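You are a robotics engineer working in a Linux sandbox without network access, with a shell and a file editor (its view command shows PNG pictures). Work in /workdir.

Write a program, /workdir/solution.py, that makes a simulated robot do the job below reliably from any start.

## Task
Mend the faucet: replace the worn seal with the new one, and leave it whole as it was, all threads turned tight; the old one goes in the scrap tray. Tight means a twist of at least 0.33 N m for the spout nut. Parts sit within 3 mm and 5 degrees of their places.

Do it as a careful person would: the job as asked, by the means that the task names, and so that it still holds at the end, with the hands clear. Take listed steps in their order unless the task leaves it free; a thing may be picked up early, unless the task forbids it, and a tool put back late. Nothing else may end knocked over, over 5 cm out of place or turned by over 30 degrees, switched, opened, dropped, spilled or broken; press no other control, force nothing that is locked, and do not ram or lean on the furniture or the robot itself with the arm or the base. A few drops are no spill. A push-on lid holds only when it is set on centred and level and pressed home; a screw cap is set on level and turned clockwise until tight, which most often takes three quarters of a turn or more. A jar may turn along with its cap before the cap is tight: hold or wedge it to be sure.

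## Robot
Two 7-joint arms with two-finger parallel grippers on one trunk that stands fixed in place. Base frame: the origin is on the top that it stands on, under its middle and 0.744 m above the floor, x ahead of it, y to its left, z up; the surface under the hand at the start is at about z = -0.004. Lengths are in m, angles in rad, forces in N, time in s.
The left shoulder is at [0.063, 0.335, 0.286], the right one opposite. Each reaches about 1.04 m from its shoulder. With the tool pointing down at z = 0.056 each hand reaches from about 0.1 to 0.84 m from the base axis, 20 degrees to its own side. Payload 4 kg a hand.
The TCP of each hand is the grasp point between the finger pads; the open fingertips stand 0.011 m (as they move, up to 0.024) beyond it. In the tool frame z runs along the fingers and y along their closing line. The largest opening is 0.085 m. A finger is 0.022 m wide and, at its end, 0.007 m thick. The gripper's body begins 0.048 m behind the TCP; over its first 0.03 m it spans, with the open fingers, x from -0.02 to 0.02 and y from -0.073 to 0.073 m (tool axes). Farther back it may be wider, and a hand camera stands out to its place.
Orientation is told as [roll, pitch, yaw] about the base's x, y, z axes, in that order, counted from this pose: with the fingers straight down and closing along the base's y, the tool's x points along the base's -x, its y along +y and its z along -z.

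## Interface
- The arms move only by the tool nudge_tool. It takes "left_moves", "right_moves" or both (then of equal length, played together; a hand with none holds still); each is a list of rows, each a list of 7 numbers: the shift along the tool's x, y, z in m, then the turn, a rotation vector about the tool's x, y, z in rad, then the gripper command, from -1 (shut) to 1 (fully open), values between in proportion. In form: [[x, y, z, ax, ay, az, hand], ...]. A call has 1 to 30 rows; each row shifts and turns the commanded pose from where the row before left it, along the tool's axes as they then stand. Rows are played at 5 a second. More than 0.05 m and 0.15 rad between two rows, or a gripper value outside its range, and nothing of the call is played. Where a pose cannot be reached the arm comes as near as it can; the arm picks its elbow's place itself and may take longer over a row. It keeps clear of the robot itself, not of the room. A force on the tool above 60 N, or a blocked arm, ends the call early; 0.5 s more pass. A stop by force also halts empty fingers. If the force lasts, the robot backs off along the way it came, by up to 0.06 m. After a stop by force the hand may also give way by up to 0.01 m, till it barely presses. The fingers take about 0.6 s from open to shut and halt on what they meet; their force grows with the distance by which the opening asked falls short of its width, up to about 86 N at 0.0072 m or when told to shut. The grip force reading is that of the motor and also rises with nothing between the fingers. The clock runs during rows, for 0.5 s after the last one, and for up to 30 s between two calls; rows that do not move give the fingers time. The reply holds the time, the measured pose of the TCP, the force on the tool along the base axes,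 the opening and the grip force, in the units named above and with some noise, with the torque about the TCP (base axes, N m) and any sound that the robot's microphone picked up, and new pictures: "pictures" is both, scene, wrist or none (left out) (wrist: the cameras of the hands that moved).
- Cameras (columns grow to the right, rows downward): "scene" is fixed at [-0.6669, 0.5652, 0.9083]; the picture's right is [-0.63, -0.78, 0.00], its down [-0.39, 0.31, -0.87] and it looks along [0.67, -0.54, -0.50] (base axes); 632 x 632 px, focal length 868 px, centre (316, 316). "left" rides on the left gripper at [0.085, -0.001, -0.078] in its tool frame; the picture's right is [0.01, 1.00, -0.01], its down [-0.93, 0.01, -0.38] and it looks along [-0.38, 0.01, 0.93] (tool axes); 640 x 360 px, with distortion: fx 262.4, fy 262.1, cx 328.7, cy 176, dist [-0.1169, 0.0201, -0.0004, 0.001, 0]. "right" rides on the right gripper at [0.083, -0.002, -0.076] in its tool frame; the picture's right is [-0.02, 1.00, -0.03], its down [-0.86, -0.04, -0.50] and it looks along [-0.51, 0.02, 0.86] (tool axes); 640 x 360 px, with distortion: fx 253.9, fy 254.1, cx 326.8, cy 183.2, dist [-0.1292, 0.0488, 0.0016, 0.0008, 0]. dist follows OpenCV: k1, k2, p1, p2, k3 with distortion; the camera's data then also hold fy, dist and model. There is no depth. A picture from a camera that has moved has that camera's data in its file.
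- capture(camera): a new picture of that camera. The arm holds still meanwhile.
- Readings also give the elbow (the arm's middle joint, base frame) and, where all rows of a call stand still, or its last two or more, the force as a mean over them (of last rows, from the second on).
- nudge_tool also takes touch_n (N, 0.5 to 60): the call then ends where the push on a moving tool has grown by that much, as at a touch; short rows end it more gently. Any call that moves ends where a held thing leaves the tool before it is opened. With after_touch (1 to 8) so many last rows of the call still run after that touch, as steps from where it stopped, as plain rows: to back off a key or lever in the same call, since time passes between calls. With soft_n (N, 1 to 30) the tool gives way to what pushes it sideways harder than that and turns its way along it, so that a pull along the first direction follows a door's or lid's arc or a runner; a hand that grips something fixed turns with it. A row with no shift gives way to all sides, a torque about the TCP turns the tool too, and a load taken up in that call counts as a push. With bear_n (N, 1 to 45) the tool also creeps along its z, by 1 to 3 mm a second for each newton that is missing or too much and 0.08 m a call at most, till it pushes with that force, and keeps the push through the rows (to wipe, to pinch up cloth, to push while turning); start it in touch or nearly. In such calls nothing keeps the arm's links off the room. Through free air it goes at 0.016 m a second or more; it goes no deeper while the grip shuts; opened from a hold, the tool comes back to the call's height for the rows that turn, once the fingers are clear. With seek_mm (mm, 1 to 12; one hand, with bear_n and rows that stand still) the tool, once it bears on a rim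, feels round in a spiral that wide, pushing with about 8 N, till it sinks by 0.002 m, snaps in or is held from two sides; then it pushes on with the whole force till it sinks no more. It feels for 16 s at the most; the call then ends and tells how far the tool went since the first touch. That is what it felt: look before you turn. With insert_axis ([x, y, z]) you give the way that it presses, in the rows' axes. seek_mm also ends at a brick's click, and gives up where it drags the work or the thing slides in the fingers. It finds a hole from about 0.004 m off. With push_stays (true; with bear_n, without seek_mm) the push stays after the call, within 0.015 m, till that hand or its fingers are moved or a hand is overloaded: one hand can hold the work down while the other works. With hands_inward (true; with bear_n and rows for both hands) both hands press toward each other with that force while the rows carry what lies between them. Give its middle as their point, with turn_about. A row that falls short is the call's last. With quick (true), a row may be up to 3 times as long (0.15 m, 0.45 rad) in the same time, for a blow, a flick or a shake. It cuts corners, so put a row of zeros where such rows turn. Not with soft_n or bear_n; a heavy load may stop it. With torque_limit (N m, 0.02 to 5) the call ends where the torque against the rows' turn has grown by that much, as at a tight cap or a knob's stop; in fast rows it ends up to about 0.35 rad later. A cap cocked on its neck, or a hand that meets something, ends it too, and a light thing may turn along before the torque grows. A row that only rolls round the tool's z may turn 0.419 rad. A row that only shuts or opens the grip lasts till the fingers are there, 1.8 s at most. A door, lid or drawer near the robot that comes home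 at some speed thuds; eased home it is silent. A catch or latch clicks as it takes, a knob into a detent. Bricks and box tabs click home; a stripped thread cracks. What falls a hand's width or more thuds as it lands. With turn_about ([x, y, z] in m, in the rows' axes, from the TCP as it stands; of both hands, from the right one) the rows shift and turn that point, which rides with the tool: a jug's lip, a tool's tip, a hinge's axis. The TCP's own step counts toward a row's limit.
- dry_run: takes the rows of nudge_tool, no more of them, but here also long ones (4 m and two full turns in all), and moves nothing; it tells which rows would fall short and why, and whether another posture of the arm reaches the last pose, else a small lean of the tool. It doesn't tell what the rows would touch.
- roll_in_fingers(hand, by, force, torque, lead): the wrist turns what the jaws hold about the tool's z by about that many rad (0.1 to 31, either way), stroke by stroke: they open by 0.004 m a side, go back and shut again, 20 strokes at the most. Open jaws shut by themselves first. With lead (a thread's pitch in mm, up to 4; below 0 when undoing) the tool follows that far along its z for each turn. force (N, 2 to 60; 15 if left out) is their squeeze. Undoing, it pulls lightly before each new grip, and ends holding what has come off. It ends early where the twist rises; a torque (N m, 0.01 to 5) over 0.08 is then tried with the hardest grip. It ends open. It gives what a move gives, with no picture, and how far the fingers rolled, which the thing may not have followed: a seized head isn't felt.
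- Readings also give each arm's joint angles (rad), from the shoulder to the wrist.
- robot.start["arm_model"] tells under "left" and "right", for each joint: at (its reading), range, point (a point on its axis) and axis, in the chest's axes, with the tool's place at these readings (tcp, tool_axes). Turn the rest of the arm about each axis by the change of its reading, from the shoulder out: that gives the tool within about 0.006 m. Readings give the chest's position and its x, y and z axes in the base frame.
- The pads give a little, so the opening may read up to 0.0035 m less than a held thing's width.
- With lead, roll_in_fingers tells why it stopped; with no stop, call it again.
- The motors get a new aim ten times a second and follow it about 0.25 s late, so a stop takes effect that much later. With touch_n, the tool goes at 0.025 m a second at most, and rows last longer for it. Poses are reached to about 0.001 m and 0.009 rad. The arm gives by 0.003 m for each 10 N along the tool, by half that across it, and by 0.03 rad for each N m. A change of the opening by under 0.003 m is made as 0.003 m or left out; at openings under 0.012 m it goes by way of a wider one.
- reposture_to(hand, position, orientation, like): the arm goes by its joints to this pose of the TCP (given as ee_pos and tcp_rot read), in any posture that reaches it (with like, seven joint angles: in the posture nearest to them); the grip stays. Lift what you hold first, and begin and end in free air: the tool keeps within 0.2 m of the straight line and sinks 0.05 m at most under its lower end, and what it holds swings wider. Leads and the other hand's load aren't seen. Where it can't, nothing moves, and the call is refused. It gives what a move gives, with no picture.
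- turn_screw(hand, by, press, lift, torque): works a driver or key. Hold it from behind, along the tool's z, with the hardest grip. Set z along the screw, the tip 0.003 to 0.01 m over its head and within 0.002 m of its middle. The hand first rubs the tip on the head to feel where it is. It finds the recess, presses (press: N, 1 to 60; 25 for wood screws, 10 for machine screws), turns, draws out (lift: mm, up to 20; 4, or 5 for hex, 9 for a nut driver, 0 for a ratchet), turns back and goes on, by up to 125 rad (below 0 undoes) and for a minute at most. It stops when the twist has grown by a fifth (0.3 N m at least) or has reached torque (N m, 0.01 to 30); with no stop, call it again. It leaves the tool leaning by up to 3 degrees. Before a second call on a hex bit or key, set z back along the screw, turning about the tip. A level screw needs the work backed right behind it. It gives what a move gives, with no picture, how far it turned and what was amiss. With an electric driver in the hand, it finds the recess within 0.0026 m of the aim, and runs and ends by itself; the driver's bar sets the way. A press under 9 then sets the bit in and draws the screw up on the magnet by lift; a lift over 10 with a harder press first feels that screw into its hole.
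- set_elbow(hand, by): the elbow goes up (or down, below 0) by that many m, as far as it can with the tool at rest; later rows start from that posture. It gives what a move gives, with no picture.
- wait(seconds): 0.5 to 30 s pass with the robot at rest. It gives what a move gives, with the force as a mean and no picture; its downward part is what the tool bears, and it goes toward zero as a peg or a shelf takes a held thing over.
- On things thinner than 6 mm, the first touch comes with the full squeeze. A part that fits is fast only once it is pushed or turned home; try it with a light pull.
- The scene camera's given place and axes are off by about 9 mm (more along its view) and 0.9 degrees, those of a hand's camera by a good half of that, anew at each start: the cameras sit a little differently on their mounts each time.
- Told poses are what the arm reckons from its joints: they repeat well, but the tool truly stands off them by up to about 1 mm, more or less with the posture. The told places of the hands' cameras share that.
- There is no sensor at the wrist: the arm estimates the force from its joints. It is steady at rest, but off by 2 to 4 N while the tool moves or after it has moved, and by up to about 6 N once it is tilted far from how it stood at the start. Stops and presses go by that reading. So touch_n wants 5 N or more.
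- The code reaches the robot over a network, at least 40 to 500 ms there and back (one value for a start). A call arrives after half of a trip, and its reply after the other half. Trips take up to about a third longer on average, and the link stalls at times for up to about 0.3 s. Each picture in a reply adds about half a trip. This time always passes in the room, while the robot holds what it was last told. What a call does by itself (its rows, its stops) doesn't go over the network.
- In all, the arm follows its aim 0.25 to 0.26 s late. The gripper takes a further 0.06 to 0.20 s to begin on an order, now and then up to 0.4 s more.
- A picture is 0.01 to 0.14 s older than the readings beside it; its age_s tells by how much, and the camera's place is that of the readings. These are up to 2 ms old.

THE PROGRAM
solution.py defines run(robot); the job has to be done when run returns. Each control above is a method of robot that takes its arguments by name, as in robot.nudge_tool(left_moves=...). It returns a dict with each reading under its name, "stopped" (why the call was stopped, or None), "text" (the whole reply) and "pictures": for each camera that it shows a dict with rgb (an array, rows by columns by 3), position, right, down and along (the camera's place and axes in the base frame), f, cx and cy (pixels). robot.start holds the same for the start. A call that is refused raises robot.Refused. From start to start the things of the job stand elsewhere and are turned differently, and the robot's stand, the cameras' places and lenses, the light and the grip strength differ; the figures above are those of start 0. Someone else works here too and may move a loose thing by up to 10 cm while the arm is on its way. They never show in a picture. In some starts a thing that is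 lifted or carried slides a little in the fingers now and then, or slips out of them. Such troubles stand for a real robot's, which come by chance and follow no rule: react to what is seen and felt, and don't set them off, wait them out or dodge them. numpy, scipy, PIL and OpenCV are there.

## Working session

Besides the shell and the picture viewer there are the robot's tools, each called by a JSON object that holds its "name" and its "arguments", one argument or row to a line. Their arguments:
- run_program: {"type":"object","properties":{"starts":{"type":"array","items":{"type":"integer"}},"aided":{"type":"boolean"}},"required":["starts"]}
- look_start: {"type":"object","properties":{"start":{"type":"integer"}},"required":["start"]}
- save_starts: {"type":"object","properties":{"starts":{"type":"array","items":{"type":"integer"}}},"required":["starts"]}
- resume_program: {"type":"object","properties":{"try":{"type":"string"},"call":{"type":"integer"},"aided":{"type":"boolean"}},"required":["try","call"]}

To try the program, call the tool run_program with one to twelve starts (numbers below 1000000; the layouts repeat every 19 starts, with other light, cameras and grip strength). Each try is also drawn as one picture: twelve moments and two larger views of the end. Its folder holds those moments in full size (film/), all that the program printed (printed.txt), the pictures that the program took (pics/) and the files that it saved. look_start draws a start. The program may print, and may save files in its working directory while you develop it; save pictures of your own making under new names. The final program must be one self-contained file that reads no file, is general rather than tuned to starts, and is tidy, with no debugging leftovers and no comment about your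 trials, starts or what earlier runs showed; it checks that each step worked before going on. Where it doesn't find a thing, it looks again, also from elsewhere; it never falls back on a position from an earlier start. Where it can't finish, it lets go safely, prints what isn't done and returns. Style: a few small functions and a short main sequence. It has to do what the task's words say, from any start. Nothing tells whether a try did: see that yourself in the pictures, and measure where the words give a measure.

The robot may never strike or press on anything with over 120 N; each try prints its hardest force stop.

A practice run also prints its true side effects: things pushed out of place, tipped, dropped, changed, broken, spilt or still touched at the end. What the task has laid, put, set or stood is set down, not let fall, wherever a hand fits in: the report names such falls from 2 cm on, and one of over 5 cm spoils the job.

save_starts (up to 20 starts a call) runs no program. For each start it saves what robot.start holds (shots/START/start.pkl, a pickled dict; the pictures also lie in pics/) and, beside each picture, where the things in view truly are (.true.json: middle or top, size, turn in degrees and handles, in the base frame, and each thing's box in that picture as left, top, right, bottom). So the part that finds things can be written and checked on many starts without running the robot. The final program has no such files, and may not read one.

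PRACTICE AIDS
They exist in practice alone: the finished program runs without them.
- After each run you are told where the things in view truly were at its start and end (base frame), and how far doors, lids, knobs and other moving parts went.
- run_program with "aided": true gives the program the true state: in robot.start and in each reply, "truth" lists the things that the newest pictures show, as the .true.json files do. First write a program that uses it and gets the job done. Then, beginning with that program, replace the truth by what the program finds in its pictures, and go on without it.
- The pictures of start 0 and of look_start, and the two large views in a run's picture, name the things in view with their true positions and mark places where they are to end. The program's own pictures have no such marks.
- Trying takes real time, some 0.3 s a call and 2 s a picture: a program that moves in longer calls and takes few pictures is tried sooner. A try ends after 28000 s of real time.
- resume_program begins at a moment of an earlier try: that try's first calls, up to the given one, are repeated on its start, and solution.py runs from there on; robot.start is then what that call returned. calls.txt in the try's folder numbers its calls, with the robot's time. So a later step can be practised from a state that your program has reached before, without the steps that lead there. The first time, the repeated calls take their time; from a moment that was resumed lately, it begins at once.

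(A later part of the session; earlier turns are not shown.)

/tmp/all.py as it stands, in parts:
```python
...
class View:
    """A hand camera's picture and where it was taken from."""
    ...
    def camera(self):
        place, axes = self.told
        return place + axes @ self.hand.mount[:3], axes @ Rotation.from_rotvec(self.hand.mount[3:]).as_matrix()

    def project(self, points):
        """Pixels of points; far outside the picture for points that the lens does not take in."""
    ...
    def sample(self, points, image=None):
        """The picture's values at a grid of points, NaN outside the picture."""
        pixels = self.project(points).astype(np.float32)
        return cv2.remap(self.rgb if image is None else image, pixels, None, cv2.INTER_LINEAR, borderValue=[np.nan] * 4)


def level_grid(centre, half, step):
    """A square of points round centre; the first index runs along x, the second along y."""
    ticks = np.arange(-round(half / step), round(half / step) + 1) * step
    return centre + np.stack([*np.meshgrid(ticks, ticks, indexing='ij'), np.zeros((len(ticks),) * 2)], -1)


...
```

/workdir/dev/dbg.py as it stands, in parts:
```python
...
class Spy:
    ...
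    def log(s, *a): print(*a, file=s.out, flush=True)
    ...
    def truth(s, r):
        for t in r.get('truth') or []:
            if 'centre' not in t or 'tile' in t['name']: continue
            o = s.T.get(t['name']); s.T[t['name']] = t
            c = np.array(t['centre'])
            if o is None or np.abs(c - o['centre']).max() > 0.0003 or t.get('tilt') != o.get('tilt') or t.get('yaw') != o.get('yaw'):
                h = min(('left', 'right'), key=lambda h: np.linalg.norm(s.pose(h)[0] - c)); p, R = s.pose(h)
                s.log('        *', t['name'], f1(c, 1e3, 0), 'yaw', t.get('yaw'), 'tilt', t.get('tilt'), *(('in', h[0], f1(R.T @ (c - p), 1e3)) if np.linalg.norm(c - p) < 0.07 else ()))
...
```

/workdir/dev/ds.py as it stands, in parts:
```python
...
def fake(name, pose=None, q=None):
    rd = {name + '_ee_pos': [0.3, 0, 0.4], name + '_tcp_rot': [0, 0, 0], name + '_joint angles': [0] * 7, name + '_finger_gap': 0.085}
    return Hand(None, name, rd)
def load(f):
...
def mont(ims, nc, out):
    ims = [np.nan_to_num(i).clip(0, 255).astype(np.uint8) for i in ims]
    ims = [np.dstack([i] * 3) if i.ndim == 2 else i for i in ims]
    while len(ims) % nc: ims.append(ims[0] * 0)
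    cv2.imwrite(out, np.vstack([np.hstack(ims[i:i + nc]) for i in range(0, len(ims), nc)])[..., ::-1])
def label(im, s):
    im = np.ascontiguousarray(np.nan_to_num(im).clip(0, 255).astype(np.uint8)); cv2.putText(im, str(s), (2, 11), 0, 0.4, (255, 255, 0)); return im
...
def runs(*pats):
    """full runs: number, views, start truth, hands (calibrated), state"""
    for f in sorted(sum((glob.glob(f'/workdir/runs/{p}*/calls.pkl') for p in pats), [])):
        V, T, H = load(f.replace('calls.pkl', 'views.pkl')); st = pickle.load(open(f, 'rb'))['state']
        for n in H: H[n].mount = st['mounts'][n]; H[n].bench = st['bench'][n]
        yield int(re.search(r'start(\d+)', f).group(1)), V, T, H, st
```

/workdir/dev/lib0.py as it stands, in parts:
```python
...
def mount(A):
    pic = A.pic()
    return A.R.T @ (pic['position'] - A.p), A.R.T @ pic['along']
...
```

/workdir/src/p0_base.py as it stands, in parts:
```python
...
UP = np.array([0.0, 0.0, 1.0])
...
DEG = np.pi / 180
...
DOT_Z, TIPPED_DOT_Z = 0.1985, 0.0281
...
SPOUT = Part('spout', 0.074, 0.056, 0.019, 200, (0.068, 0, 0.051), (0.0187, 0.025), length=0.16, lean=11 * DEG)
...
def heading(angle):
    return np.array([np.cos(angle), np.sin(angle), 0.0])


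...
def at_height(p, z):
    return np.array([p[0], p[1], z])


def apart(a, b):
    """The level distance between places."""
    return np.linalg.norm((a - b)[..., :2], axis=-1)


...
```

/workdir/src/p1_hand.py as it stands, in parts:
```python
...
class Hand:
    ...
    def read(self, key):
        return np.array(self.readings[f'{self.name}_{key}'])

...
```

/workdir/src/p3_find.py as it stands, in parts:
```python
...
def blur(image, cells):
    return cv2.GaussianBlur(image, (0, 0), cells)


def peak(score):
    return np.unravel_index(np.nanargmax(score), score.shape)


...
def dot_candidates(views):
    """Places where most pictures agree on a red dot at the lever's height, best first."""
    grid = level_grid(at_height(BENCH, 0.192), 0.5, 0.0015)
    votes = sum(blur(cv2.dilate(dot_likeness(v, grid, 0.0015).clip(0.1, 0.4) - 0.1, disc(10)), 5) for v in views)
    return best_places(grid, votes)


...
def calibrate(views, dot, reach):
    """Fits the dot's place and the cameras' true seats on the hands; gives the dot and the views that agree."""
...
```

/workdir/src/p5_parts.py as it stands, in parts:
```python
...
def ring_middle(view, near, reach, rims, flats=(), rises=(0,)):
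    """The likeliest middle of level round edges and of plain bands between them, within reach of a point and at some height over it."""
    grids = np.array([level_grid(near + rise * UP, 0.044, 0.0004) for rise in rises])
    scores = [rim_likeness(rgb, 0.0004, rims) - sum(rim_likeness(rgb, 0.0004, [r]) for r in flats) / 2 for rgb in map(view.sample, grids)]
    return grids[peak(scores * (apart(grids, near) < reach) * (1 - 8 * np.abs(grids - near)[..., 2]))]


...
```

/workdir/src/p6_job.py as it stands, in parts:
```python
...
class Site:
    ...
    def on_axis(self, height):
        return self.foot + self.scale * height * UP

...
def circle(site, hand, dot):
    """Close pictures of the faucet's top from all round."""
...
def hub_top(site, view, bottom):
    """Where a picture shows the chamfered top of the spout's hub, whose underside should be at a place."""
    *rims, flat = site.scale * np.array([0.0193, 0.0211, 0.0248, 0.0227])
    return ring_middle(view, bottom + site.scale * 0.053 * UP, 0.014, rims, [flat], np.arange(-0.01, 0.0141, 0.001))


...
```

```bash
cd /workdir && cp old/solution_050.py solution.py; grep -n -A4 "fit_spout" runs/051_start1017/log.txt | grep -v '\* \(new\|worn\|slip\|trim\|faucet\|spout nut\|scrap\|leaf\)' | cut -c1-220 | head -70; tail -3 runs/051_start1017/log.txt; cat dev/ds.py; cat runs/050_start1017/pics/290_right.json
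```

```text
325:235 t=673.7 fit_spout/over_faucet/travel/follow_route:spout r p=[583.2 -154.5 377.7] a=[-49 0 -0] e=[1.2 0.3 -0.3] er=[0 3 -10] F=[-1 0 -2] Tz=0.05 g=17.5/0.0 ff=67.3 q=[0.1 0.7 -0.5 0.8 0.3 1.8 1.8]  
326-        * spout [583 -154 361] yaw -49.0 tilt 2 in r [0.5 0.2 16.7]
327:236 t=676.1 fit_spout/over_faucet/travel/follow_route:spout r p=[593.4 -108.3 273.5] a=[-25 0 0] e=[0.9 0.2 0.1] er=[3 -1 -7] F=[-0 1 -4] Tz=-0.03 g=17.5/0.0 ff=67.7 q=[0.2 0.7 -0.5 1.0 0.4 1.5 2.1]  
328-        * spout [593 -108 256] yaw -24.0 tilt 2 in r [0.5 0.1 17.5]
329:237 fit_spout/aim_spout/look:spout pic 27
330-   ring top [0.0 1.2 271.4] moved [0.0 1.2 -4.0] true [-1.2 0.9 276.6] 2
331-   ring bot [-0.4 2.4 220.8] moved [-0.4 1.2 0.0] true [-2.9 1.7 223.1] 2
332:238 t=678.7 fit_spout/aim_spout/travel/follow_route:spout r p=[593.4 -110.1 249.8] a=[-25 -1 0] e=[0.1 -0.4 -0.0] er=[-0 -1 -8] F=[-1 1 -3] Tz=-0.09 g=17.5/0.0 ff=67.6 q=[0.1 0.7 -0.5 1.1 0.4 1.4 2.1]  
333-        * spout [593 -110 233] yaw -25.0 tilt 1 in r [0.7 -0.1 16.8]
334:239 fit_spout/aim_spout/look:spout pic 28
335-        * spout [593 -109 233] yaw -25.0 tilt 1 in r [1.1 0.8 16.8]
336-   ring top [0.4 0.0 246.7] moved [0.4 0.0 0.0] true [-1.0 1.1 252.4] 1
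337-   ring bot [0.4 1.2 196.1] moved [0.0 1.2 0.0] true [-1.9 1.5 198.8] 1
338:240 t=681.3 fit_spout/aim_spout/travel/follow_route:spout r p=[593.7 -111.0 245.9] a=[-25 -1 -0] e=[0.9 -0.4 0.3] er=[-2 2 -6] F=[-2 0 -2] Tz=0.02 g=17.5/0.0 ff=67.8 q=[0.2 0.7 -0.5 1.1 0.4 1.4 2.1]  
339-        * spout [594 -111 229] yaw -24.0 tilt 0 in r [0.1 0.2 16.9]
340:241 fit_spout/aim_spout/look:spout pic 29
341-        * spout [594 -111 229] yaw -25.0 tilt 0 in r [0.1 0.2 16.9]
342-   ring top [0.8 -1.6 242.0] moved [0.8 -1.6 0.0] true [-0.3 -0.8 247.2] 0
343-   ring bot [1.2 -0.8 191.3] moved [0.4 0.8 0.0] true [-0.3 -0.8 193.6] 0
344:242 t=683.9 fit_spout/aim_spout/travel/follow_route:spout r p=[592.9 -110.0 236.2] a=[-25 -1 -0] e=[0.2 0.0 -0.1] er=[-3 1 -8] F=[-1 2 -1] Tz=0.10 g=17.5/0.0 ff=67.9 q=[0.2 0.7 -0.5 1.1 0.4 1.4 2.1]  
345-        * spout [593 -110 219] yaw -25.0 tilt 0 in r [0.3 0.1 17.2]
346:243 t=689.4 fit_spout/sink:spout r p=[593.5 -110.0 191.4] a=[-25 -1 -0] e=[0.8 -0.0 0.1] er=[-3 1 -7] F=[-1 1 -2] Tz=0.02 g=17.5/0.0 ff=67.8   
347-        * spout [593 -110 174] yaw -25.0 tilt 0 in r [0.9 -0.2 17.4]
348:244 fit_spout/look:spout pic 30
349-        * spout [594 -110 175] yaw -25.0 tilt 0 in r [-0.1 0.3 16.4]
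350-   ring top [0.8 0.0 187.5] moved [0.8 0.0 0.0] true [-0.3 0.2 193.2] 0
351:245 t=696.2 fit_spout/sink:spout r p=[593.7 -110.3 123.3] a=[-24 -1 0] e=[1.0 -0.3 -0.1] er=[2 -1 -2] F=[2 0 -2] Tz=-0.05 g=17.5/0.0 ff=67.1   
352-        * spout [594 -110 106] yaw -24.0 tilt 0 in r [0.2 0.4 17.3]
353:246 t=697.9 fit_spout/let_go/jaws:spout r p=[592.8 -110.0 124.1] a=[-24 -1 0] e=[0.1 0.0 0.7] er=[2 -1 -2] F=[0 0 -1] Tz=-0.06 g=30.5/30.2 ff=0.2   
354-        * spout [594 -110 105] yaw -25.0 tilt 2 in r [-0.7 0.5 19.1]
355:247 t=699.3 fit_spout/let_go/line:spout r p=[592.3 -110.1 169.0] a=[-24 -1 0] e=[-0.4 -0.1 0.6] er=[2 -1 -2] F=[-1 1 -1] Tz=-0.20 g=30.5/30.2 ff=0.0   
356-248 t=701.0 rise_clear/line:spout r p=[592.6 -109.9 240.2] a=[-24 -1 0] e=[-0.0 0.1 0.2] er=[2 -0 -2] F=[0 1 -2] Tz=-0.02 g=30.5/30.2 ff=0.0   
357-249 t=707.9 make_way/park/travel/follow_route:ring r p=[410.9 -398.8 436.3] a=[131 0 -0] e=[-0.3 -0.6 -0.4] er=[2 -2 -3] F=[-1 0 -0] Tz=-0.09 g=30.5/30.2 ff=0.0 q=[-0.1 0.1 0.1 1.3 -0.0 1.7 -0.6]  
358-250 t=710.6 make_way/park/travel/follow_route:ring r p=[359.4 -479.6 450.4] a=[90 10 0] e=[-0.6 0.4 0.4] er=[4 1 -4] F=[0 1 0] Tz=-0.17 g=30.5/30.2 ff=0.0 q=[-0.1 0.0 0.2 1.4 0.2 1.7 -1.2]  
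359-251 t=712.5 pick_up/jaws:ring l p=[360.9 480.0 449.9] a=[-90 10 0] e=[0.8 0.1 -0.1] er=[-1 -2 -4] F=[-0 -1 1] Tz=0.03 g=85.2/85.0 ff=0.1   
490 t=1329.3 park/travel/follow_route r p=[406.4 -392.8 437.0] a=[131 -0 0] e=[-0.3 0.1 0.3] er=[0 3 -7] F=[0 1 -1] Tz=-0.09 g=8.9/9.2 ff=0.1 q=[-0.1 0.1 0.1 1.3 -0.0 1.7 -0.7]  
491 t=1332.0 park/travel/follow_route r p=[359.5 -479.9 450.8] a=[90 10 0] e=[-0.5 0.1 0.8] er=[-1 2 -2] F=[-0 2 0] Tz=-0.16 g=8.9/9.2 ff=0.1 q=[-0.2 0.0 0.1 1.4 0.2 1.7 -1.2]  
state {'foot': array([ 0.531, -0.081, -0.002]), 'scale': np.float64(0.9563878964678774), 'yaws': {'faucet lever': np.float64(4.5422193783152425), 'spout': np.float64(5.859942963570962), 'trim dome': np.float64(2.443460952792061), 'spout nut': np.float64(0.01565278004902515), 'slip ring': np.float64(0.34906585039886584), 'worn seal': np.float64(-1.7453292519943293), 'new seal': np.float64(-1.7453292519943293)}, 'mounts': {'right': array([-0.006, -0.003,  0.005, -0.002,  0.008,  0.005]), 'left': array([-0.003,  0.003,  0.004, -0.01 , -0.   ,  0.006])}, 'bench': {'right': array([132.543, 103.908,  90.918], dtype=float32), 'left': array([130.448, 103.748,  92.732], dtype=float32)}, 'work': 'left'}
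import pickle, glob, types, sys, re
import numpy as np
np.set_printoptions(precision=3, suppress=True, linewidth=200)
for f in sorted(glob.glob('/workdir/src/p*.py')): exec(compile(open(f).read(), f, 'exec'))
def fake(name, pose=None, q=None):
    rd = {name + '_ee_pos': [0.3, 0, 0.4], name + '_tcp_rot': [0, 0, 0], name + '_joint angles': [0] * 7, name + '_finger_gap': 0.085}
    return Hand(None, name, rd)
def load(f):
    raw = pickle.load(open(f, 'rb'))
    H = {n: fake(n) for n in ('left', 'right')}
    V = []; T = {}
    for r in raw:
        h = H[r['hand']]
        h.readings[h.name + '_ee_pos'] = r['pose'][0]; h.readings[h.name + '_tcp_rot'] = angles(r['pose'][1])[::-1]
        h.readings[h.name + '_finger_gap'] = r.get('gap', 0.085)
        v = View(h, r['pic']); v.tag = r['tag']; v.raw = r; v.pose = r['pose']; v.truth = {t['name']: t for t in r['truth'] or []}
        V.append(v)
        for t in r['truth'] or []: T.setdefault(t['name'] + ('' if 'centre' in t else ' top'), t)
    return V, T, H
def surveys(*pats):
    for f in sorted(sum((glob.glob(f'/workdir/runs/{p}*/views.pkl') for p in pats or ['01[56]']), [])):
        n = int(re.search(r'start(\d+)', f).group(1))
        if n != 72: yield (n, *load(f))
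def mont(ims, nc, out):
    ims = [np.nan_to_num(i).clip(0, 255).astype(np.uint8) for i in ims]
    ims = [np.dstack([i] * 3) if i.ndim == 2 else i for i in ims]
    while len(ims) % nc: ims.append(ims[0] * 0)
    cv2.imwrite(out, np.vstack([np.hstack(ims[i:i + nc]) for i in range(0, len(ims), nc)])[..., ::-1])
def label(im, s):
    im = np.ascontiguousarray(np.nan_to_num(im).clip(0, 255).astype(np.uint8)); cv2.putText(im, str(s), (2, 11), 0, 0.4, (255, 255, 0)); return im
def facts(T):
    c = np.array(T['worn seal']['centre']); z0 = T['leaflet']['foot_top_z'][0]
    s = (T['faucet lever']['foot_top_z'][1] - z0) / 0.216
    return at_height(c, z0 + 0.2015 * s), z0, s

def runs(*pats):
    """full runs: number, views, start truth, hands (calibrated), state"""
    for f in sorted(sum((glob.glob(f'/workdir/runs/{p}*/calls.pkl') for p in pats), [])):
        V, T, H = load(f.replace('calls.pkl', 'views.pkl')); st = pickle.load(open(f, 'rb'))['state']
        for n in H: H[n].mount = st['mounts'][n]; H[n].bench = st['bench'][n]
        yield int(re.search(r'start(\d+)', f).group(1)), V, T, H, st
{"position": [0.5506, -0.0955, 0.2813], "right": [0.4141, 0.9093, 0.0409], "down": [0.8666, -0.4076, 0.2878], "along": [0.2784, -0.0837, -0.9568], "f": 264.7, "cx": 326.5, "cy": 176.0, "fy": 265.5, "dist": [-0.1207, 0.0206, 0.0002, -0.0006, 0], "model": "radial", "age_s": 0.101}
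```

```bash
cd /workdir && cat > dev/t36.py <<'P'
exec(open('/workdir/dev/ds.py').read())
import json
from PIL import Image
H={n:fake(n) for n in('right','left')}
V=[]
for f in sorted(glob.glob('runs/050_start1017/pics/*.png')):
    n,c=f.split('/')[-1][:-4].split('_')
    if c=='scene': continue
    pic=json.load(open(f[:-3]+'json')); pic['rgb']=np.array(Image.open(f).convert('RGB')); v=View(H[c],pic); v.n=int(n); V.append(v)
print([ (v.n,v.hand.name[0]) for v in V])
S=[v for v in V if v.n<60]
dot=next(dot_candidates(S[:8])); dot,_=calibrate(S[:8],dot,0.03); dot,ag=calibrate(S,dot,0.02)
print(dot*1e3,len(S),len(ag),{n:h.mount*1e3 for n,h in H.items()})
site=types.SimpleNamespace(scale=(dot[2]+0.002)/DOT_Z,foot=at_height(dot,-0.002)); site.on_axis=lambda h: site.foot+site.scale*h*UP
way=[site.on_axis(h) for h in (0.235,0.205,0.2,0.143)]
for k,v in enumerate(V[-16:]):
    b=way[k%4]; top=hub_top(site,v,b); bot=ring_middle(v,top-site.scale*0.053*UP,0.011,[site.scale*SPOUT.rims[0]])
    c,A=v.camera()
    print(v.n,'cam',(c-site.foot)*1e3,'top',(top-site.foot)*1e3,'rise',round((top-b)[2]*1e3-site.scale*53),'bot',(bot-site.foot)*1e3,'in cam',(top-c)@A*1e3, 'thr',round(site.scale*200))
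P
python3 dev/t36.py
```

```text
[(0, 'l'), (0, 'r'), (5, 'r'), (10, 'l'), (12, 'r'), (15, 'r'), (19, 'l'), (21, 'l'), (26, 'l'), (28, 'l'), (31, 'l'), (33, 'l'), (36, 'l'), (38, 'l'), (44, 'r'), (46, 'r'), (49, 'r'), (51, 'r'), (54, 'r'), (56, 'r'), (62, 'l'), (64, 'l'), (68, 'l'), (70, 'l'), (249, 'l'), (254, 'l'), (259, 'l'), (282, 'r'), (285, 'r'), (287, 'r'), (290, 'r'), (292, 'r'), (294, 'r'), (296, 'r'), (299, 'r'), (301, 'r'), (303, 'r'), (305, 'r'), (309, 'r'), (311, 'r'), (313, 'r'), (315, 'r'), (318, 'r')]
[530.497 -80.619 187.321] 20 17 {'right': array([-6.221, -2.905,  5.039, -2.193,  7.423,  6.199]), 'left': array([-3.248,  2.698,  3.827, -9.009, -1.285,  5.219])}
282 cam [-10.21   -6.596 345.325] top [-10.      5.6   264.682] rise -10 bot [  0.4     2.4   214.133] in cam [  6.998 -43.92   68.372] thr 191
285 cam [  6.677 -15.167 326.659] top [  0.      0.    245.069] rise -1 bot [  8.4    1.2  194.52] in cam [  6.814 -44.551  70.002] thr 191
287 cam [ 14.406 -22.853 321.573] top [ -1.2    -3.2   240.301] rise -1 bot [ -1.2    -2.4   189.751] in cam [  7.012 -44.987  71.848] thr 191
290 cam [ 16.411 -19.776 277.388] top [  0.8    -0.4   195.936] rise 9 bot [  2.8     1.6   145.387] in cam [  7.01  -45.072  71.922] thr 191
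292 cam [ 16.036 -20.276 355.872] top [  0.8    -0.8   274.682] rise 0 bot [ -0.8    -1.6   224.133] in cam [  7.117 -44.935  71.647] thr 191
294 cam [ 12.995 -17.253 328.741] top [  0.      1.2   246.069] rise 0 bot [  2.8    3.2  195.52] in cam [  7.146 -45.075  72.531] thr 191
296 cam [ 14.221 -21.986 323.689] top [ -1.2    -2.8   241.301] rise 0 bot [ -1.2    -2.    190.751] in cam [  6.933 -45.087  72.89 ] thr 191
299 cam [ 16.804 -20.262 277.382] top [  0.8    -0.8   195.936] rise 9 bot [  2.8     1.6   145.387] in cam [  6.796 -45.124  72.008] thr 191
301 cam [ 15.8   -20.061 356.282] top [  0.     -0.4   274.682] rise 0 bot [ -2.     -0.8   224.133] in cam [  7.053 -45.028  72.23 ] thr 191
303 cam [ 13.87  -17.627 328.134] top [  0.4     1.2   246.069] rise 0 bot [  3.2    3.2  195.52] in cam [  7.139 -44.939  72.109] thr 191
305 cam [ 14.602 -22.467 321.787] top [ -1.6    -3.2   241.301] rise 0 bot [ -1.2    -2.    190.751] in cam [  6.67  -44.853  71.107] thr 191
309 cam [ 16.802 -20.766 277.186] top [  0.8    -1.2   195.936] rise 9 bot [  2.      0.    145.387] in cam [  6.968 -45.02   71.871] thr 191
311 cam [ 16.201 -20.367 355.687] top [  0.4    -0.8   274.682] rise 0 bot [ -1.6    -1.2   224.133] in cam [  7.082 -44.762  71.707] thr 191
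313 cam [ 14.546 -18.063 328.278] top [  0.4     0.    247.069] rise 1 bot [  3.6    2.4  196.52] in cam [  6.792 -44.809  71.187] thr 191
315 cam [ 14.318 -22.971 322.98 ] top [ -1.6    -3.6   242.301] rise 1 bot [ -1.2    -2.4   191.751] in cam [  6.825 -44.864  71.26 ] thr 191
318 cam [ 16.508 -20.645 277.264] top [  0.8    -1.2   196.936] rise 10 bot [  3.2     1.6   146.387] in cam [  6.719 -44.754  70.924] thr 191
```

```bash
cd /workdir && cat >> dev/t36.py <<'P'
ims=[]
for k,v in enumerate(V[-16:-8]):
    b=way[k%4]; top=hub_top(site,v,b); bot=ring_middle(v,top-site.scale*0.053*UP,0.011,[site.scale*SPOUT.rims[0]])
    im=cv2.resize(v.rgb[:120,250:450],None,fx=3.2,fy=3.2,interpolation=cv2.INTER_CUBIC).clip(0,255).astype(np.uint8)
    for c,r,col in (top,0.0193,(255,0,0)),(top,0.0248,(255,0,0)),(bot,0.0187,(0,255,0)):
        for p in v.project(c+site.scale*r*np.array([heading(a) for a in np.arange(0,360,12)*DEG])):
            cv2.circle(im,tuple(((p-[250,0]+0.5)*3.2).astype(int).tolist()),1,col,-1)
    ims.append(label(im,v.n))
mont([ims[i] for i in (0,4,1,5,2,6,3,7)],2,'/tmp/m.png')
P
python3 dev/t36.py >/dev/null
```

```text
(no output)
```

View /tmp/m.png

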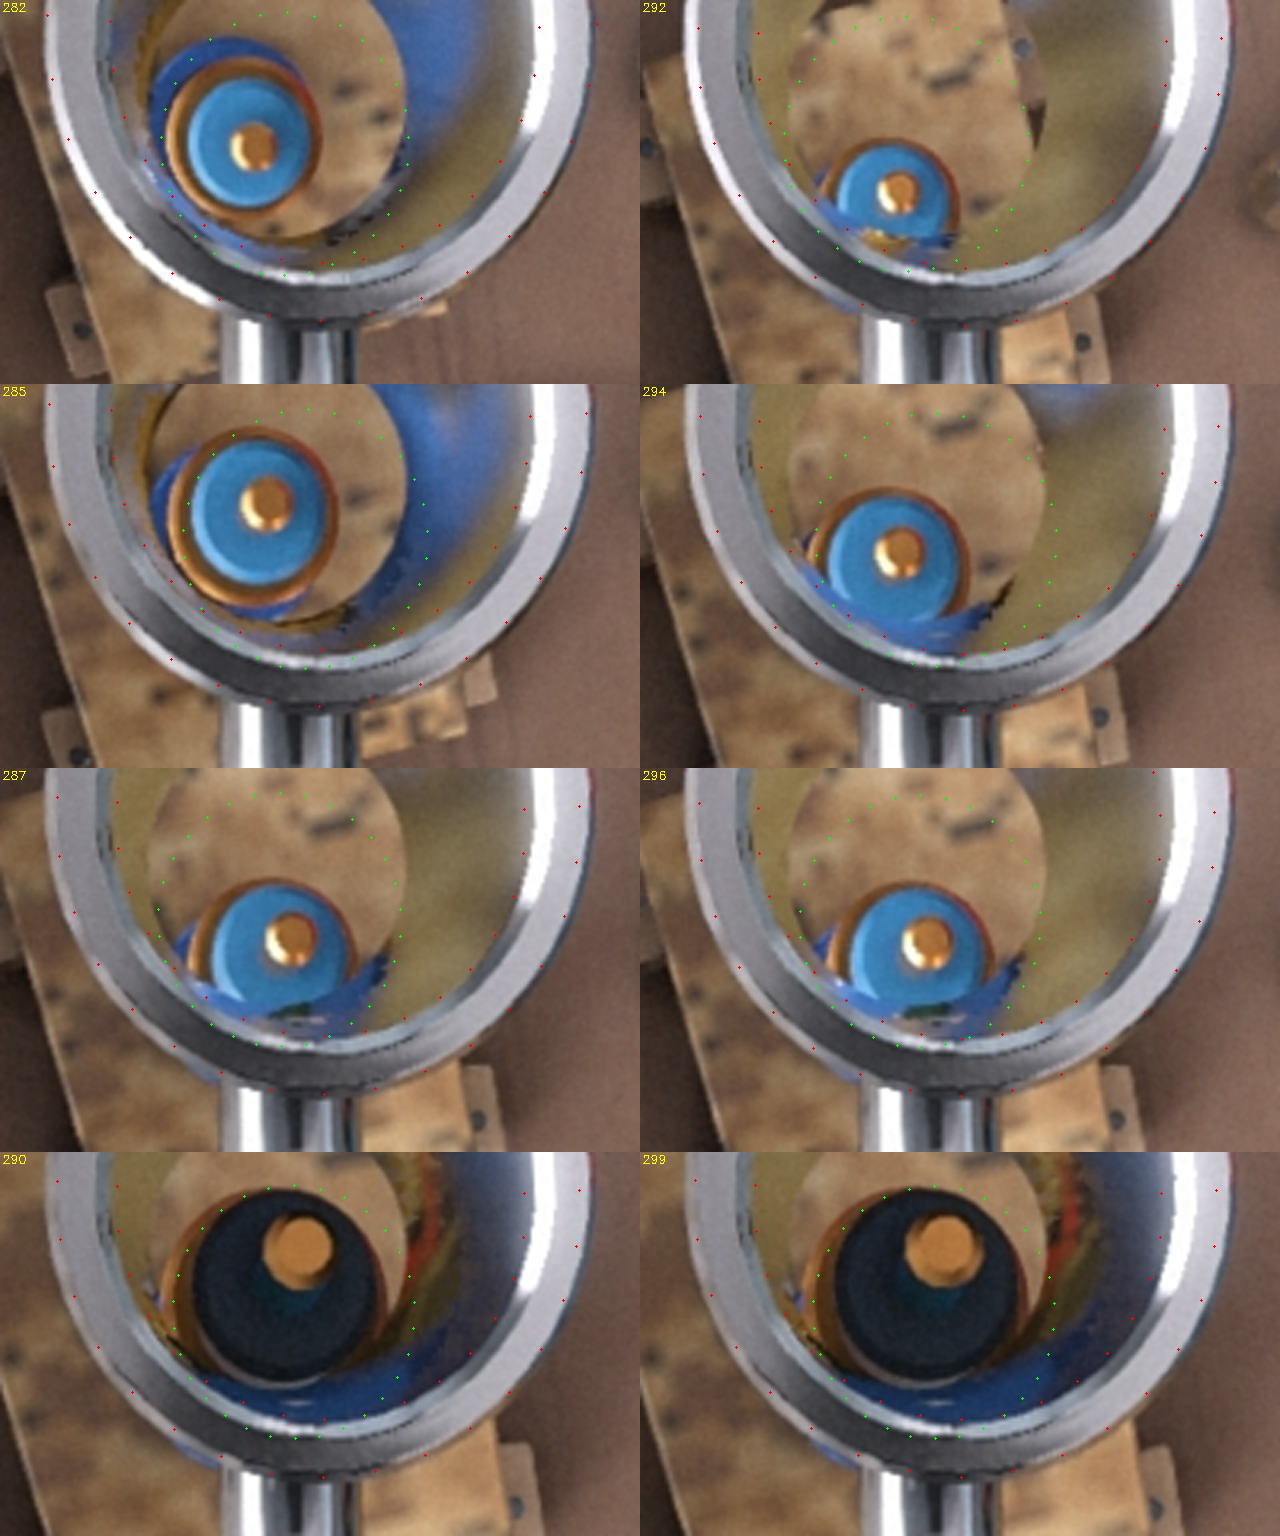

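```bash
cd /workdir && cat dev/t33.py; ls /tmp/hub*.pkl; grep -l hub.pkl dev/*.py; cat dev/t28.py | head -30; cat dev/t29.py | head -30
```

```text
import pickle,numpy as np
np.set_printoptions(precision=2,suppress=True,linewidth=200)
D=pickle.load(open('/tmp/hubS.pkl','rb')); D=[d for d in D if d['top'][2]>0.17 or 'aim' not in d['tag']]
z,x,y=np.meshgrid(np.arange(-16,17,2),np.arange(-35,36)*.4,np.arange(-35,36)*.4,indexing='ij')
r=np.hypot(x,y); good=(r<2.6)&(abs(z)<=4); bad=(r>3.4)|(abs(z)>7)
V={'19+25':lambda a,b,c,d,e,f:(a*e)**.5,'20+25':lambda a,b,c,d,e,f:(b*e)**.5,'19+21+25':lambda a,b,c,d,e,f:(a*c*e)**(1/3),
'19+21+25-23':lambda a,b,c,d,e,f:(a*c*e)**(1/3)-d,'19+21+25-.5*23':lambda a,b,c,d,e,f:(a*c*e)**(1/3)-d/2,'19+21+25-(23,27)':lambda a,b,c,d,e,f:(a*c*e)**(1/3)-(d*f)**.5,'20+25-(23,27)':lambda a,b,c,d,e,f:(b*e)**.5-(d*f)**.5}
for name,fn in V.items():
    R=[];E=[]
    for d in D:
        S=fn(*np.moveaxis(d['S'].astype(np.float32),1,0))
        k=np.unravel_index(S.argmax(),S.shape); e=np.array([x[k],y[k],0]); E.append([e@d['out'],np.cross(d['out'],e)[2],z[k]])
        kb=np.unravel_index((S*bad).argmax(),S.shape)
        R.append((round(float(S[bad].max()/S[good].max()),2),d['n'],d['i'],int(z[kb])))
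    R.sort(reverse=True); E=np.array(E)
    print(name,'median ratio',R[len(R)//2][0],'n>0.9',sum(q[0]>0.9 for q in R),'err med',np.median(E,0),'sd',E.std(0),'max',abs(E).max(0)); print('  ',R[:7])
/tmp/hub.pkl
/tmp/hubS.pkl
dev/t31.py
dev/t32.py
dev/t34.py
dev/t35.py
exec(open('/workdir/dev/ds.py').read())
# every close/far view of worn seal / slip ring on the bench: rim score and band brightness
ims=[]
for n,V,T,H,st in runs(*sys.argv[2:]):
    if st['scale'] is None: continue
    s=st['scale']; z0=st['foot'][2]
    for i,v in enumerate(V):
        part={'worn':WORN_SEAL,'ring':RING}[sys.argv[1]]
        t=v.truth.get(part.name)
        if not t or t['centre'][2]>z0+0.0075 or not v.tag.endswith(sys.argv[1]): continue
        c=at_height(t['centre'],z0+s*part.height)
        step=0.0005 if 'round' not in v.tag else 0.0015
        g=level_grid(c,0.05,step); rgb=v.sample(g)
        r=apart(g,c)
        if not np.isfinite(rgb[r<0.036]).all(): continue
        sc=rim_likeness(rgb,step,s*np.array(part.rims))*(r<0.006)
        L=np.log(rgb[...,1]+8); b=np.log(v.hand.bench[1]+8)
        band=L[(r>s*0.0187)&(r<s*0.0268)].mean(); hole=L[r<0.01].mean(); out=L[(r>0.032)&(r<0.036)].mean()
        print(n,i,v.tag[-28:],'rim %.2f band-bench %.2f band-hole %.2f band-out %.2f'%(sc.max(),band-b,band-hole,band-out), tint(rgb)[(r>s*0.0187)&(r<s*0.0268)].mean(0))
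        ims.append(label(cv2.resize(np.nan_to_num(rgb),(130,130)),f'{n} {i}'))
mont(ims[:80],10,'/workdir/v/a.png')
exec(open('/workdir/dev/ds.py').read())
ims=[]
for n,V,T,H,st in runs('03*start137','03*start139','03*start141','03*start142','042_start213'):
    s=st['scale']; z0=st['foot'][2]; part=WORN_SEAL
    vs=[v for v in V if v.tag.endswith('look_round/look:worn') and v.truth[part.name]['centre'][2]<z0+0.008]
    for k in range(0,len(vs),4):
        views=vs[k:k+4]; t=np.array(views[-1].truth[part.name]['centre'])
        grid=level_grid(at_height(BENCH,z0+s*0.01),0.66,0.0015); step=0.0015
        out=[]
        for mode in 'rim','rim+dark','rim*rough':
            votes=[]
            for v in views:
                rgb=v.sample(grid); rims=s*np.array(part.rims)
                L=ring_likeness(rgb,step,rims,part.blues)
                light=np.nan_to_num(np.log((rgb[...,1]+8)/(v.hand.bench[1]+8)))
                band=disc(rims[1]/step,rims[0]/step)
                if mode!='rim': L=L*(mean_over(light,band)-mean_over(light,disc(0.037/step,0.032/step))<0.25)
                if mode=='rim*rough':
                    rough=np.abs(light-blur(light,1.5))
                    b,h=mean_over(rough,band),mean_over(rough,disc(0.011/step))
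                    L=L*((b-h)/(b+h+0.005)).clip(0)*2
                votes.append(cv2.dilate((2*L).clip(0,1),disc(2))**2)
            votes=np.array(votes); votes=blur(votes.sum(0)-0.8*votes.max(0),1)
            near=apart(grid,t)<0.008; far=apart(grid,t)>0.03
            for o in views[-1].truth.values():
                if 'centre' in o and o['name'] in('slip ring','spout nut','trim dome','new seal'): far&=apart(grid,np.array(o['centre']))>0.035
            fp=grid[peak(votes*far)]
            out.append('%s %.2f/%.2f'%(mode,(votes*near).max(),(votes*far).max()))
            ims.append(label(np.nanmean([v.sample(level_grid(fp,0.06,0.001)) for v in views],0),f'{n} {mode}'))
        print(n,*out,sep='  ')
```

```bash
cd /workdir && cat dev/t31.py; cat > dev/t37.py <<'P'
# dataset of bore pictures: top fitted, level image round the place under it
exec(open('/workdir/dev/t36.py').read().split("for k,v in enumerate(V[-16:])")[0])
D=[]
def add(n,k,v,site,b,yaw,group):
    top=hub_top(site,v,b)
    D.append(dict(n=n,k=k,group=group,top=top,s=site.scale,yaw=yaw,mount=v.hand.mount.copy(),pic=dict(rgb=v.rgb.astype(np.uint8),f=v.focal[0],fy=v.focal[1],cx=v.middle[0],cy=v.middle[1],dist=v.lens,position=v.told[0],right=v.told[1][:,0],down=v.told[1][:,1],along=v.told[1][:,2])))
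for k,v in enumerate(V[-16:-8]):
    if k%4<3: add(1017,k%4,v,site,way[k%4],-24*DEG,(1017,k//4))
for r,(n,V,T,H,st) in enumerate(runs('034','035','039','04[1235]','049','051')):
    if st['scale'] is None: continue
    site=types.SimpleNamespace(scale=st['scale'],foot=st['foot']); site.on_axis=lambda h: site.foot+site.scale*h*UP
    vs=[v for v in V if 'aim_spout' in v.tag]
    if len(vs)%3 or 'spout' not in st['yaws']: print('skip',n,len(vs)); continue
    for k,v in enumerate(vs):
        if v.truth['spout']['centre'][2]>0.2: add(n,k%3,v,site,site.on_axis((0.235,0.205,0.2)[k%3]),st['yaws']['spout'],(r,k//3))
pickle.dump(D,open('/tmp/bore.pkl','wb')); print(len(D))
P
time python3 dev/t37.py | tail -20
```

```text
exec(open('/workdir/dev/ds.py').read())
D=[]
for n,V,T,H,st in runs('03[4-9]','04'):
    s=st['scale']
    for i,v in enumerate(V):
        if not v.tag.startswith('fit_spout') or 'spout' not in v.truth: continue
        t=v.truth['spout']; out=heading(t['yaw']*DEG); out*=np.sign(out@heading(st['yaws']['spout'])); th=t['tilt']*DEG
        ax=np.cos(th)*UP+np.sin(th)*out; o=np.cos(th)*out-np.sin(th)*UP
        tb=np.array(t['centre'])-s*0.0735*o-s*(0.1135-0.074)*ax
        D.append(dict(n=n,i=i,pic=v.raw['pic'],mount=v.hand.mount,s=s,top=tb+s*0.053*ax,bot=tb,tilt=t['tilt'],tag=v.tag,out=out,foot=st['foot']))
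pickle.dump(D,open('/tmp/hub.pkl','wb')); print(len(D))
real	1m26.154s
user	1m16.082s
sys	0m6.108s
```

```bash
cd /workdir && ls -la /tmp/bore.pkl; free -m; (timeout 500 python3 -u dev/t37.py; echo rc $?) | cut -c1-150 | tail
```

```text
               total        used        free      shared  buff/cache   available
Mem:            3983         250        3828          13          57        3733
Swap:              0           0           0
[(0, 'l'), (0, 'r'), (5, 'r'), (10, 'l'), (12, 'r'), (15, 'r'), (19, 'l'), (21, 'l'), (26, 'l'), (28, 'l'), (31, 'l'), (33, 'l'), (36, 'l'), (38, 'l')
[530.497 -80.619 187.321] 20 17 {'right': array([-6.221, -2.905,  5.039, -2.193,  7.423,  6.199]), 'left': array([-3.248,  2.698,  3.827, -9.009, -1.2
rc 137ls: cannot access '/tmp/bore.pkl': No such file or directory
bash: 14580 Killed                     timeout 500 python3 -u dev/t37.py
```

```bash
cd /workdir && sed -i 's/top=hub_top(site,v,b)$/top=hub_top(site,v,b).copy()/' dev/t37.py && (timeout 1500 python3 -u dev/t37.py; echo rc $?) | cut -c1-150 | tail
```

```text
[(0, 'l'), (0, 'r'), (5, 'r'), (10, 'l'), (12, 'r'), (15, 'r'), (19, 'l'), (21, 'l'), (26, 'l'), (28, 'l'), (31, 'l'), (33, 'l'), (36, 'l'), (38, 'l')
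[530.497 -80.619 187.321] 20 17 {'right': array([-6.221, -2.905,  5.039, -2.193,  7.423,  6.199]), 'left': array([-3.248,  2.698,  3.827, -9.009, -1.2
255
rc 0
```

```bash
cd /workdir && cat > dev/t38.py <<'P'
exec(open('/workdir/dev/ds.py').read())
import collections
D=pickle.load(open('/tmp/bore.pkl','rb')); step=0.0004
def rl(rgb,r,e=0.75,w=0.001,bl=0.0005,floor=1):
    ax,ay=np.gradient(blur(np.log(rgb+20),bl/step),step,axis=(0,1))
    E=np.nan_to_num(((ax+1j*ay)**2).sum(-1)); E/=np.abs(E)**e+floor
    sp=level_grid(0,0.03,step)@[1,1j,0]; b=np.exp(-((np.abs(sp)-r)/w)**2)
    return signal.fftconvolve(E,b/b.sum()*np.exp(-2j*np.angle(sp)),'same').real.clip(0)
VAR={'old':lambda a,m,r:rl(a,r),'mask':lambda a,m,r:rl(m,r),'mask e1':lambda a,m,r:rl(m,r,1,floor=1000),'e1':lambda a,m,r:rl(a,r,1,floor=1000),
     'mask e1 w.6':lambda a,m,r:rl(m,r,1,0.0006,floor=1000),'mask e1 f300':lambda a,m,r:rl(m,r,1,floor=300),'mask r-':lambda a,m,r:rl(m,r-0.0005),'mask r+':lambda a,m,r:rl(m,r+0.0005)}
G=collections.defaultdict(list)
for d in D:
    h=fake('left'); h.mount=d['mount']; v=View(h,d['pic']); s=d['s']; near=d['top']-s*0.053*UP
    g=level_grid(near,0.044,step); rgb=v.sample(g); c,_=v.camera()
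    through=c+(g-c)*(d['top']-c)[2]/(near-c)[2]
    m=np.where((apart(through,d['top'])<s*0.0178)[...,None],rgb,np.nan).astype(np.float32)
    sl=slice(110-35,110+36)
    d['S']={k:(f(rgb,m,s*0.0187)*(apart(g,near)<0.011))[sl,sl].copy() for k,f in VAR.items()}
    d['px']=v.project(g[sl,sl]); d['off']=(g[sl,sl]-near)*1e3; d['mmpp']=np.linalg.norm(near-c)/v.focal[0]*1e3
    G[d['group']].append(d)
for g in G.values():
    P=np.array([d['px'][peak(d['S'][k])] for d in g for k in ('mask','mask e1','mask e1 w.6')]); ref=np.median(P,0)
    for d in g: d['dist']=np.linalg.norm(d['px']-ref,axis=-1)*d['mmpp']; d['ref']=ref
for k in VAR:
    R=sorted(((round(float((d['S'][k]*(d['dist']>2)).max()/((d['S'][k]*(d['dist']<1.2)).max()+1e-9)),2),d['n'],d['k']) for d in D),reverse=True)
    E=np.array([d['dist'][peak(d['S'][k])] for d in D])
    print(k,'median',R[len(R)//2][0],'>0.9:',sum(r[0]>0.9 for r in R),'>1:',sum(r[0]>1 for r in R),'err>1.5:',(E>1.5).sum(),'med err %.2f'%np.median(E)); print('    ',R[:9])
pickle.dump([d['ref'] for d in D],open('/tmp/boreref.pkl','wb'))
P
python3 dev/t38.py
```

```text
old median 0.84 >0.9: 71 >1: 31 err>1.5: 32 med err 0.51
     [(3.0, 1017, 0), (1.79, 1017, 2), (1.78, 1017, 2), (1.59, 1017, 1), (1.57, 210, 2), (1.41, 210, 1), (1.28, 210, 0), (1.21, 191, 0), (1.17, 213, 0)]
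mask median 0.82 >0.9: 60 >1: 20 err>1.5: 21 med err 0.29
     [(1.3, 257, 0), (1.24, 176, 0), (1.21, 259, 0), (1.16, 210, 2), (1.15, 204, 0), (1.14, 264, 0), (1.14, 201, 0), (1.09, 1017, 1), (1.08, 261, 1)]
mask e1 median 0.9 >0.9: 117 >1: 38 err>1.5: 43 med err 0.35
     [(1.39, 257, 0), (1.33, 259, 0), (1.27, 176, 0), (1.27, 171, 0), (1.25, 204, 0), (1.23, 237, 0), (1.23, 201, 0), (1.18, 259, 0), (1.15, 242, 0)]
e1 median 0.89 >0.9: 95 >1: 32 err>1.5: 35 med err 0.59
     [(2.36, 1017, 0), (1.58, 1017, 2), (1.49, 210, 2), (1.48, 1017, 2), (1.35, 210, 1), (1.3, 1017, 1), (1.2, 210, 0), (1.16, 171, 0), (1.15, 116, 0)]
mask e1 w.6 median 0.87 >0.9: 102 >1: 31 err>1.5: 35 med err 0.36
     [(1.33, 257, 0), (1.3, 176, 0), (1.29, 259, 0), (1.2, 210, 2), (1.17, 1017, 1), (1.17, 201, 0), (1.16, 204, 0), (1.15, 264, 0), (1.12, 240, 0)]
mask e1 f300 median 0.92 >0.9: 142 >1: 50 err>1.5: 54 med err 0.44
     [(1.42, 257, 0), (1.37, 259, 0), (1.34, 171, 0), (1.28, 176, 0), (1.26, 204, 0), (1.25, 237, 0), (1.25, 201, 0), (1.22, 259, 0), (1.21, 234, 0)]
mask r- median 0.91 >0.9: 133 >1: 54 err>1.5: 57 med err 0.82
     [(1.43, 259, 0), (1.34, 257, 0), (1.32, 204, 0), (1.27, 212, 0), (1.25, 171, 0), (1.2, 201, 0), (1.18, 237, 0), (1.17, 233, 0), (1.16, 236, 1)]
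mask r+ median 0.82 >0.9: 70 >1: 31 err>1.5: 40 med err 0.86
     [(1.39, 264, 0), (1.38, 176, 0), (1.31, 1017, 0), (1.29, 210, 2), (1.24, 257, 0), (1.22, 210, 1), (1.21, 191, 2), (1.18, 255, 0), (1.15, 191, 1)]
```

```bash
cd /workdir && cat >> dev/t38.py <<'P'
ims=[]
for n in 257,176,210,191,204,1017:
  for d in [d for d in D if d['n']==n][:3]:
    x0=int(d['ref'][0])-90
    im=cv2.resize(d['pic']['rgb'][:110,x0:x0+190],None,fx=2.2,fy=2.2,interpolation=cv2.INTER_CUBIC)
    for p,col in (d['ref'],(0,255,0)),(d['px'][peak(d['S']['old'])],(255,0,0)),(d['px'][peak(d['S']['mask'])],(255,0,255)):
        for a in np.arange(0,360,15)*DEG+col[0]*0.3+col[2]*0.1:
            cv2.circle(im,tuple(((p+heading(a)[:2]*18.7*d['s']/d['mmpp']-[x0,0]+0.5)*2.2).astype(int).tolist()),1,col,-1)
    ims.append(label(im,f"{n} {d['k']}"))
mont(ims,3,'/tmp/m.png')
P
python3 dev/t38.py >/dev/null
```

```text
(no output)
```

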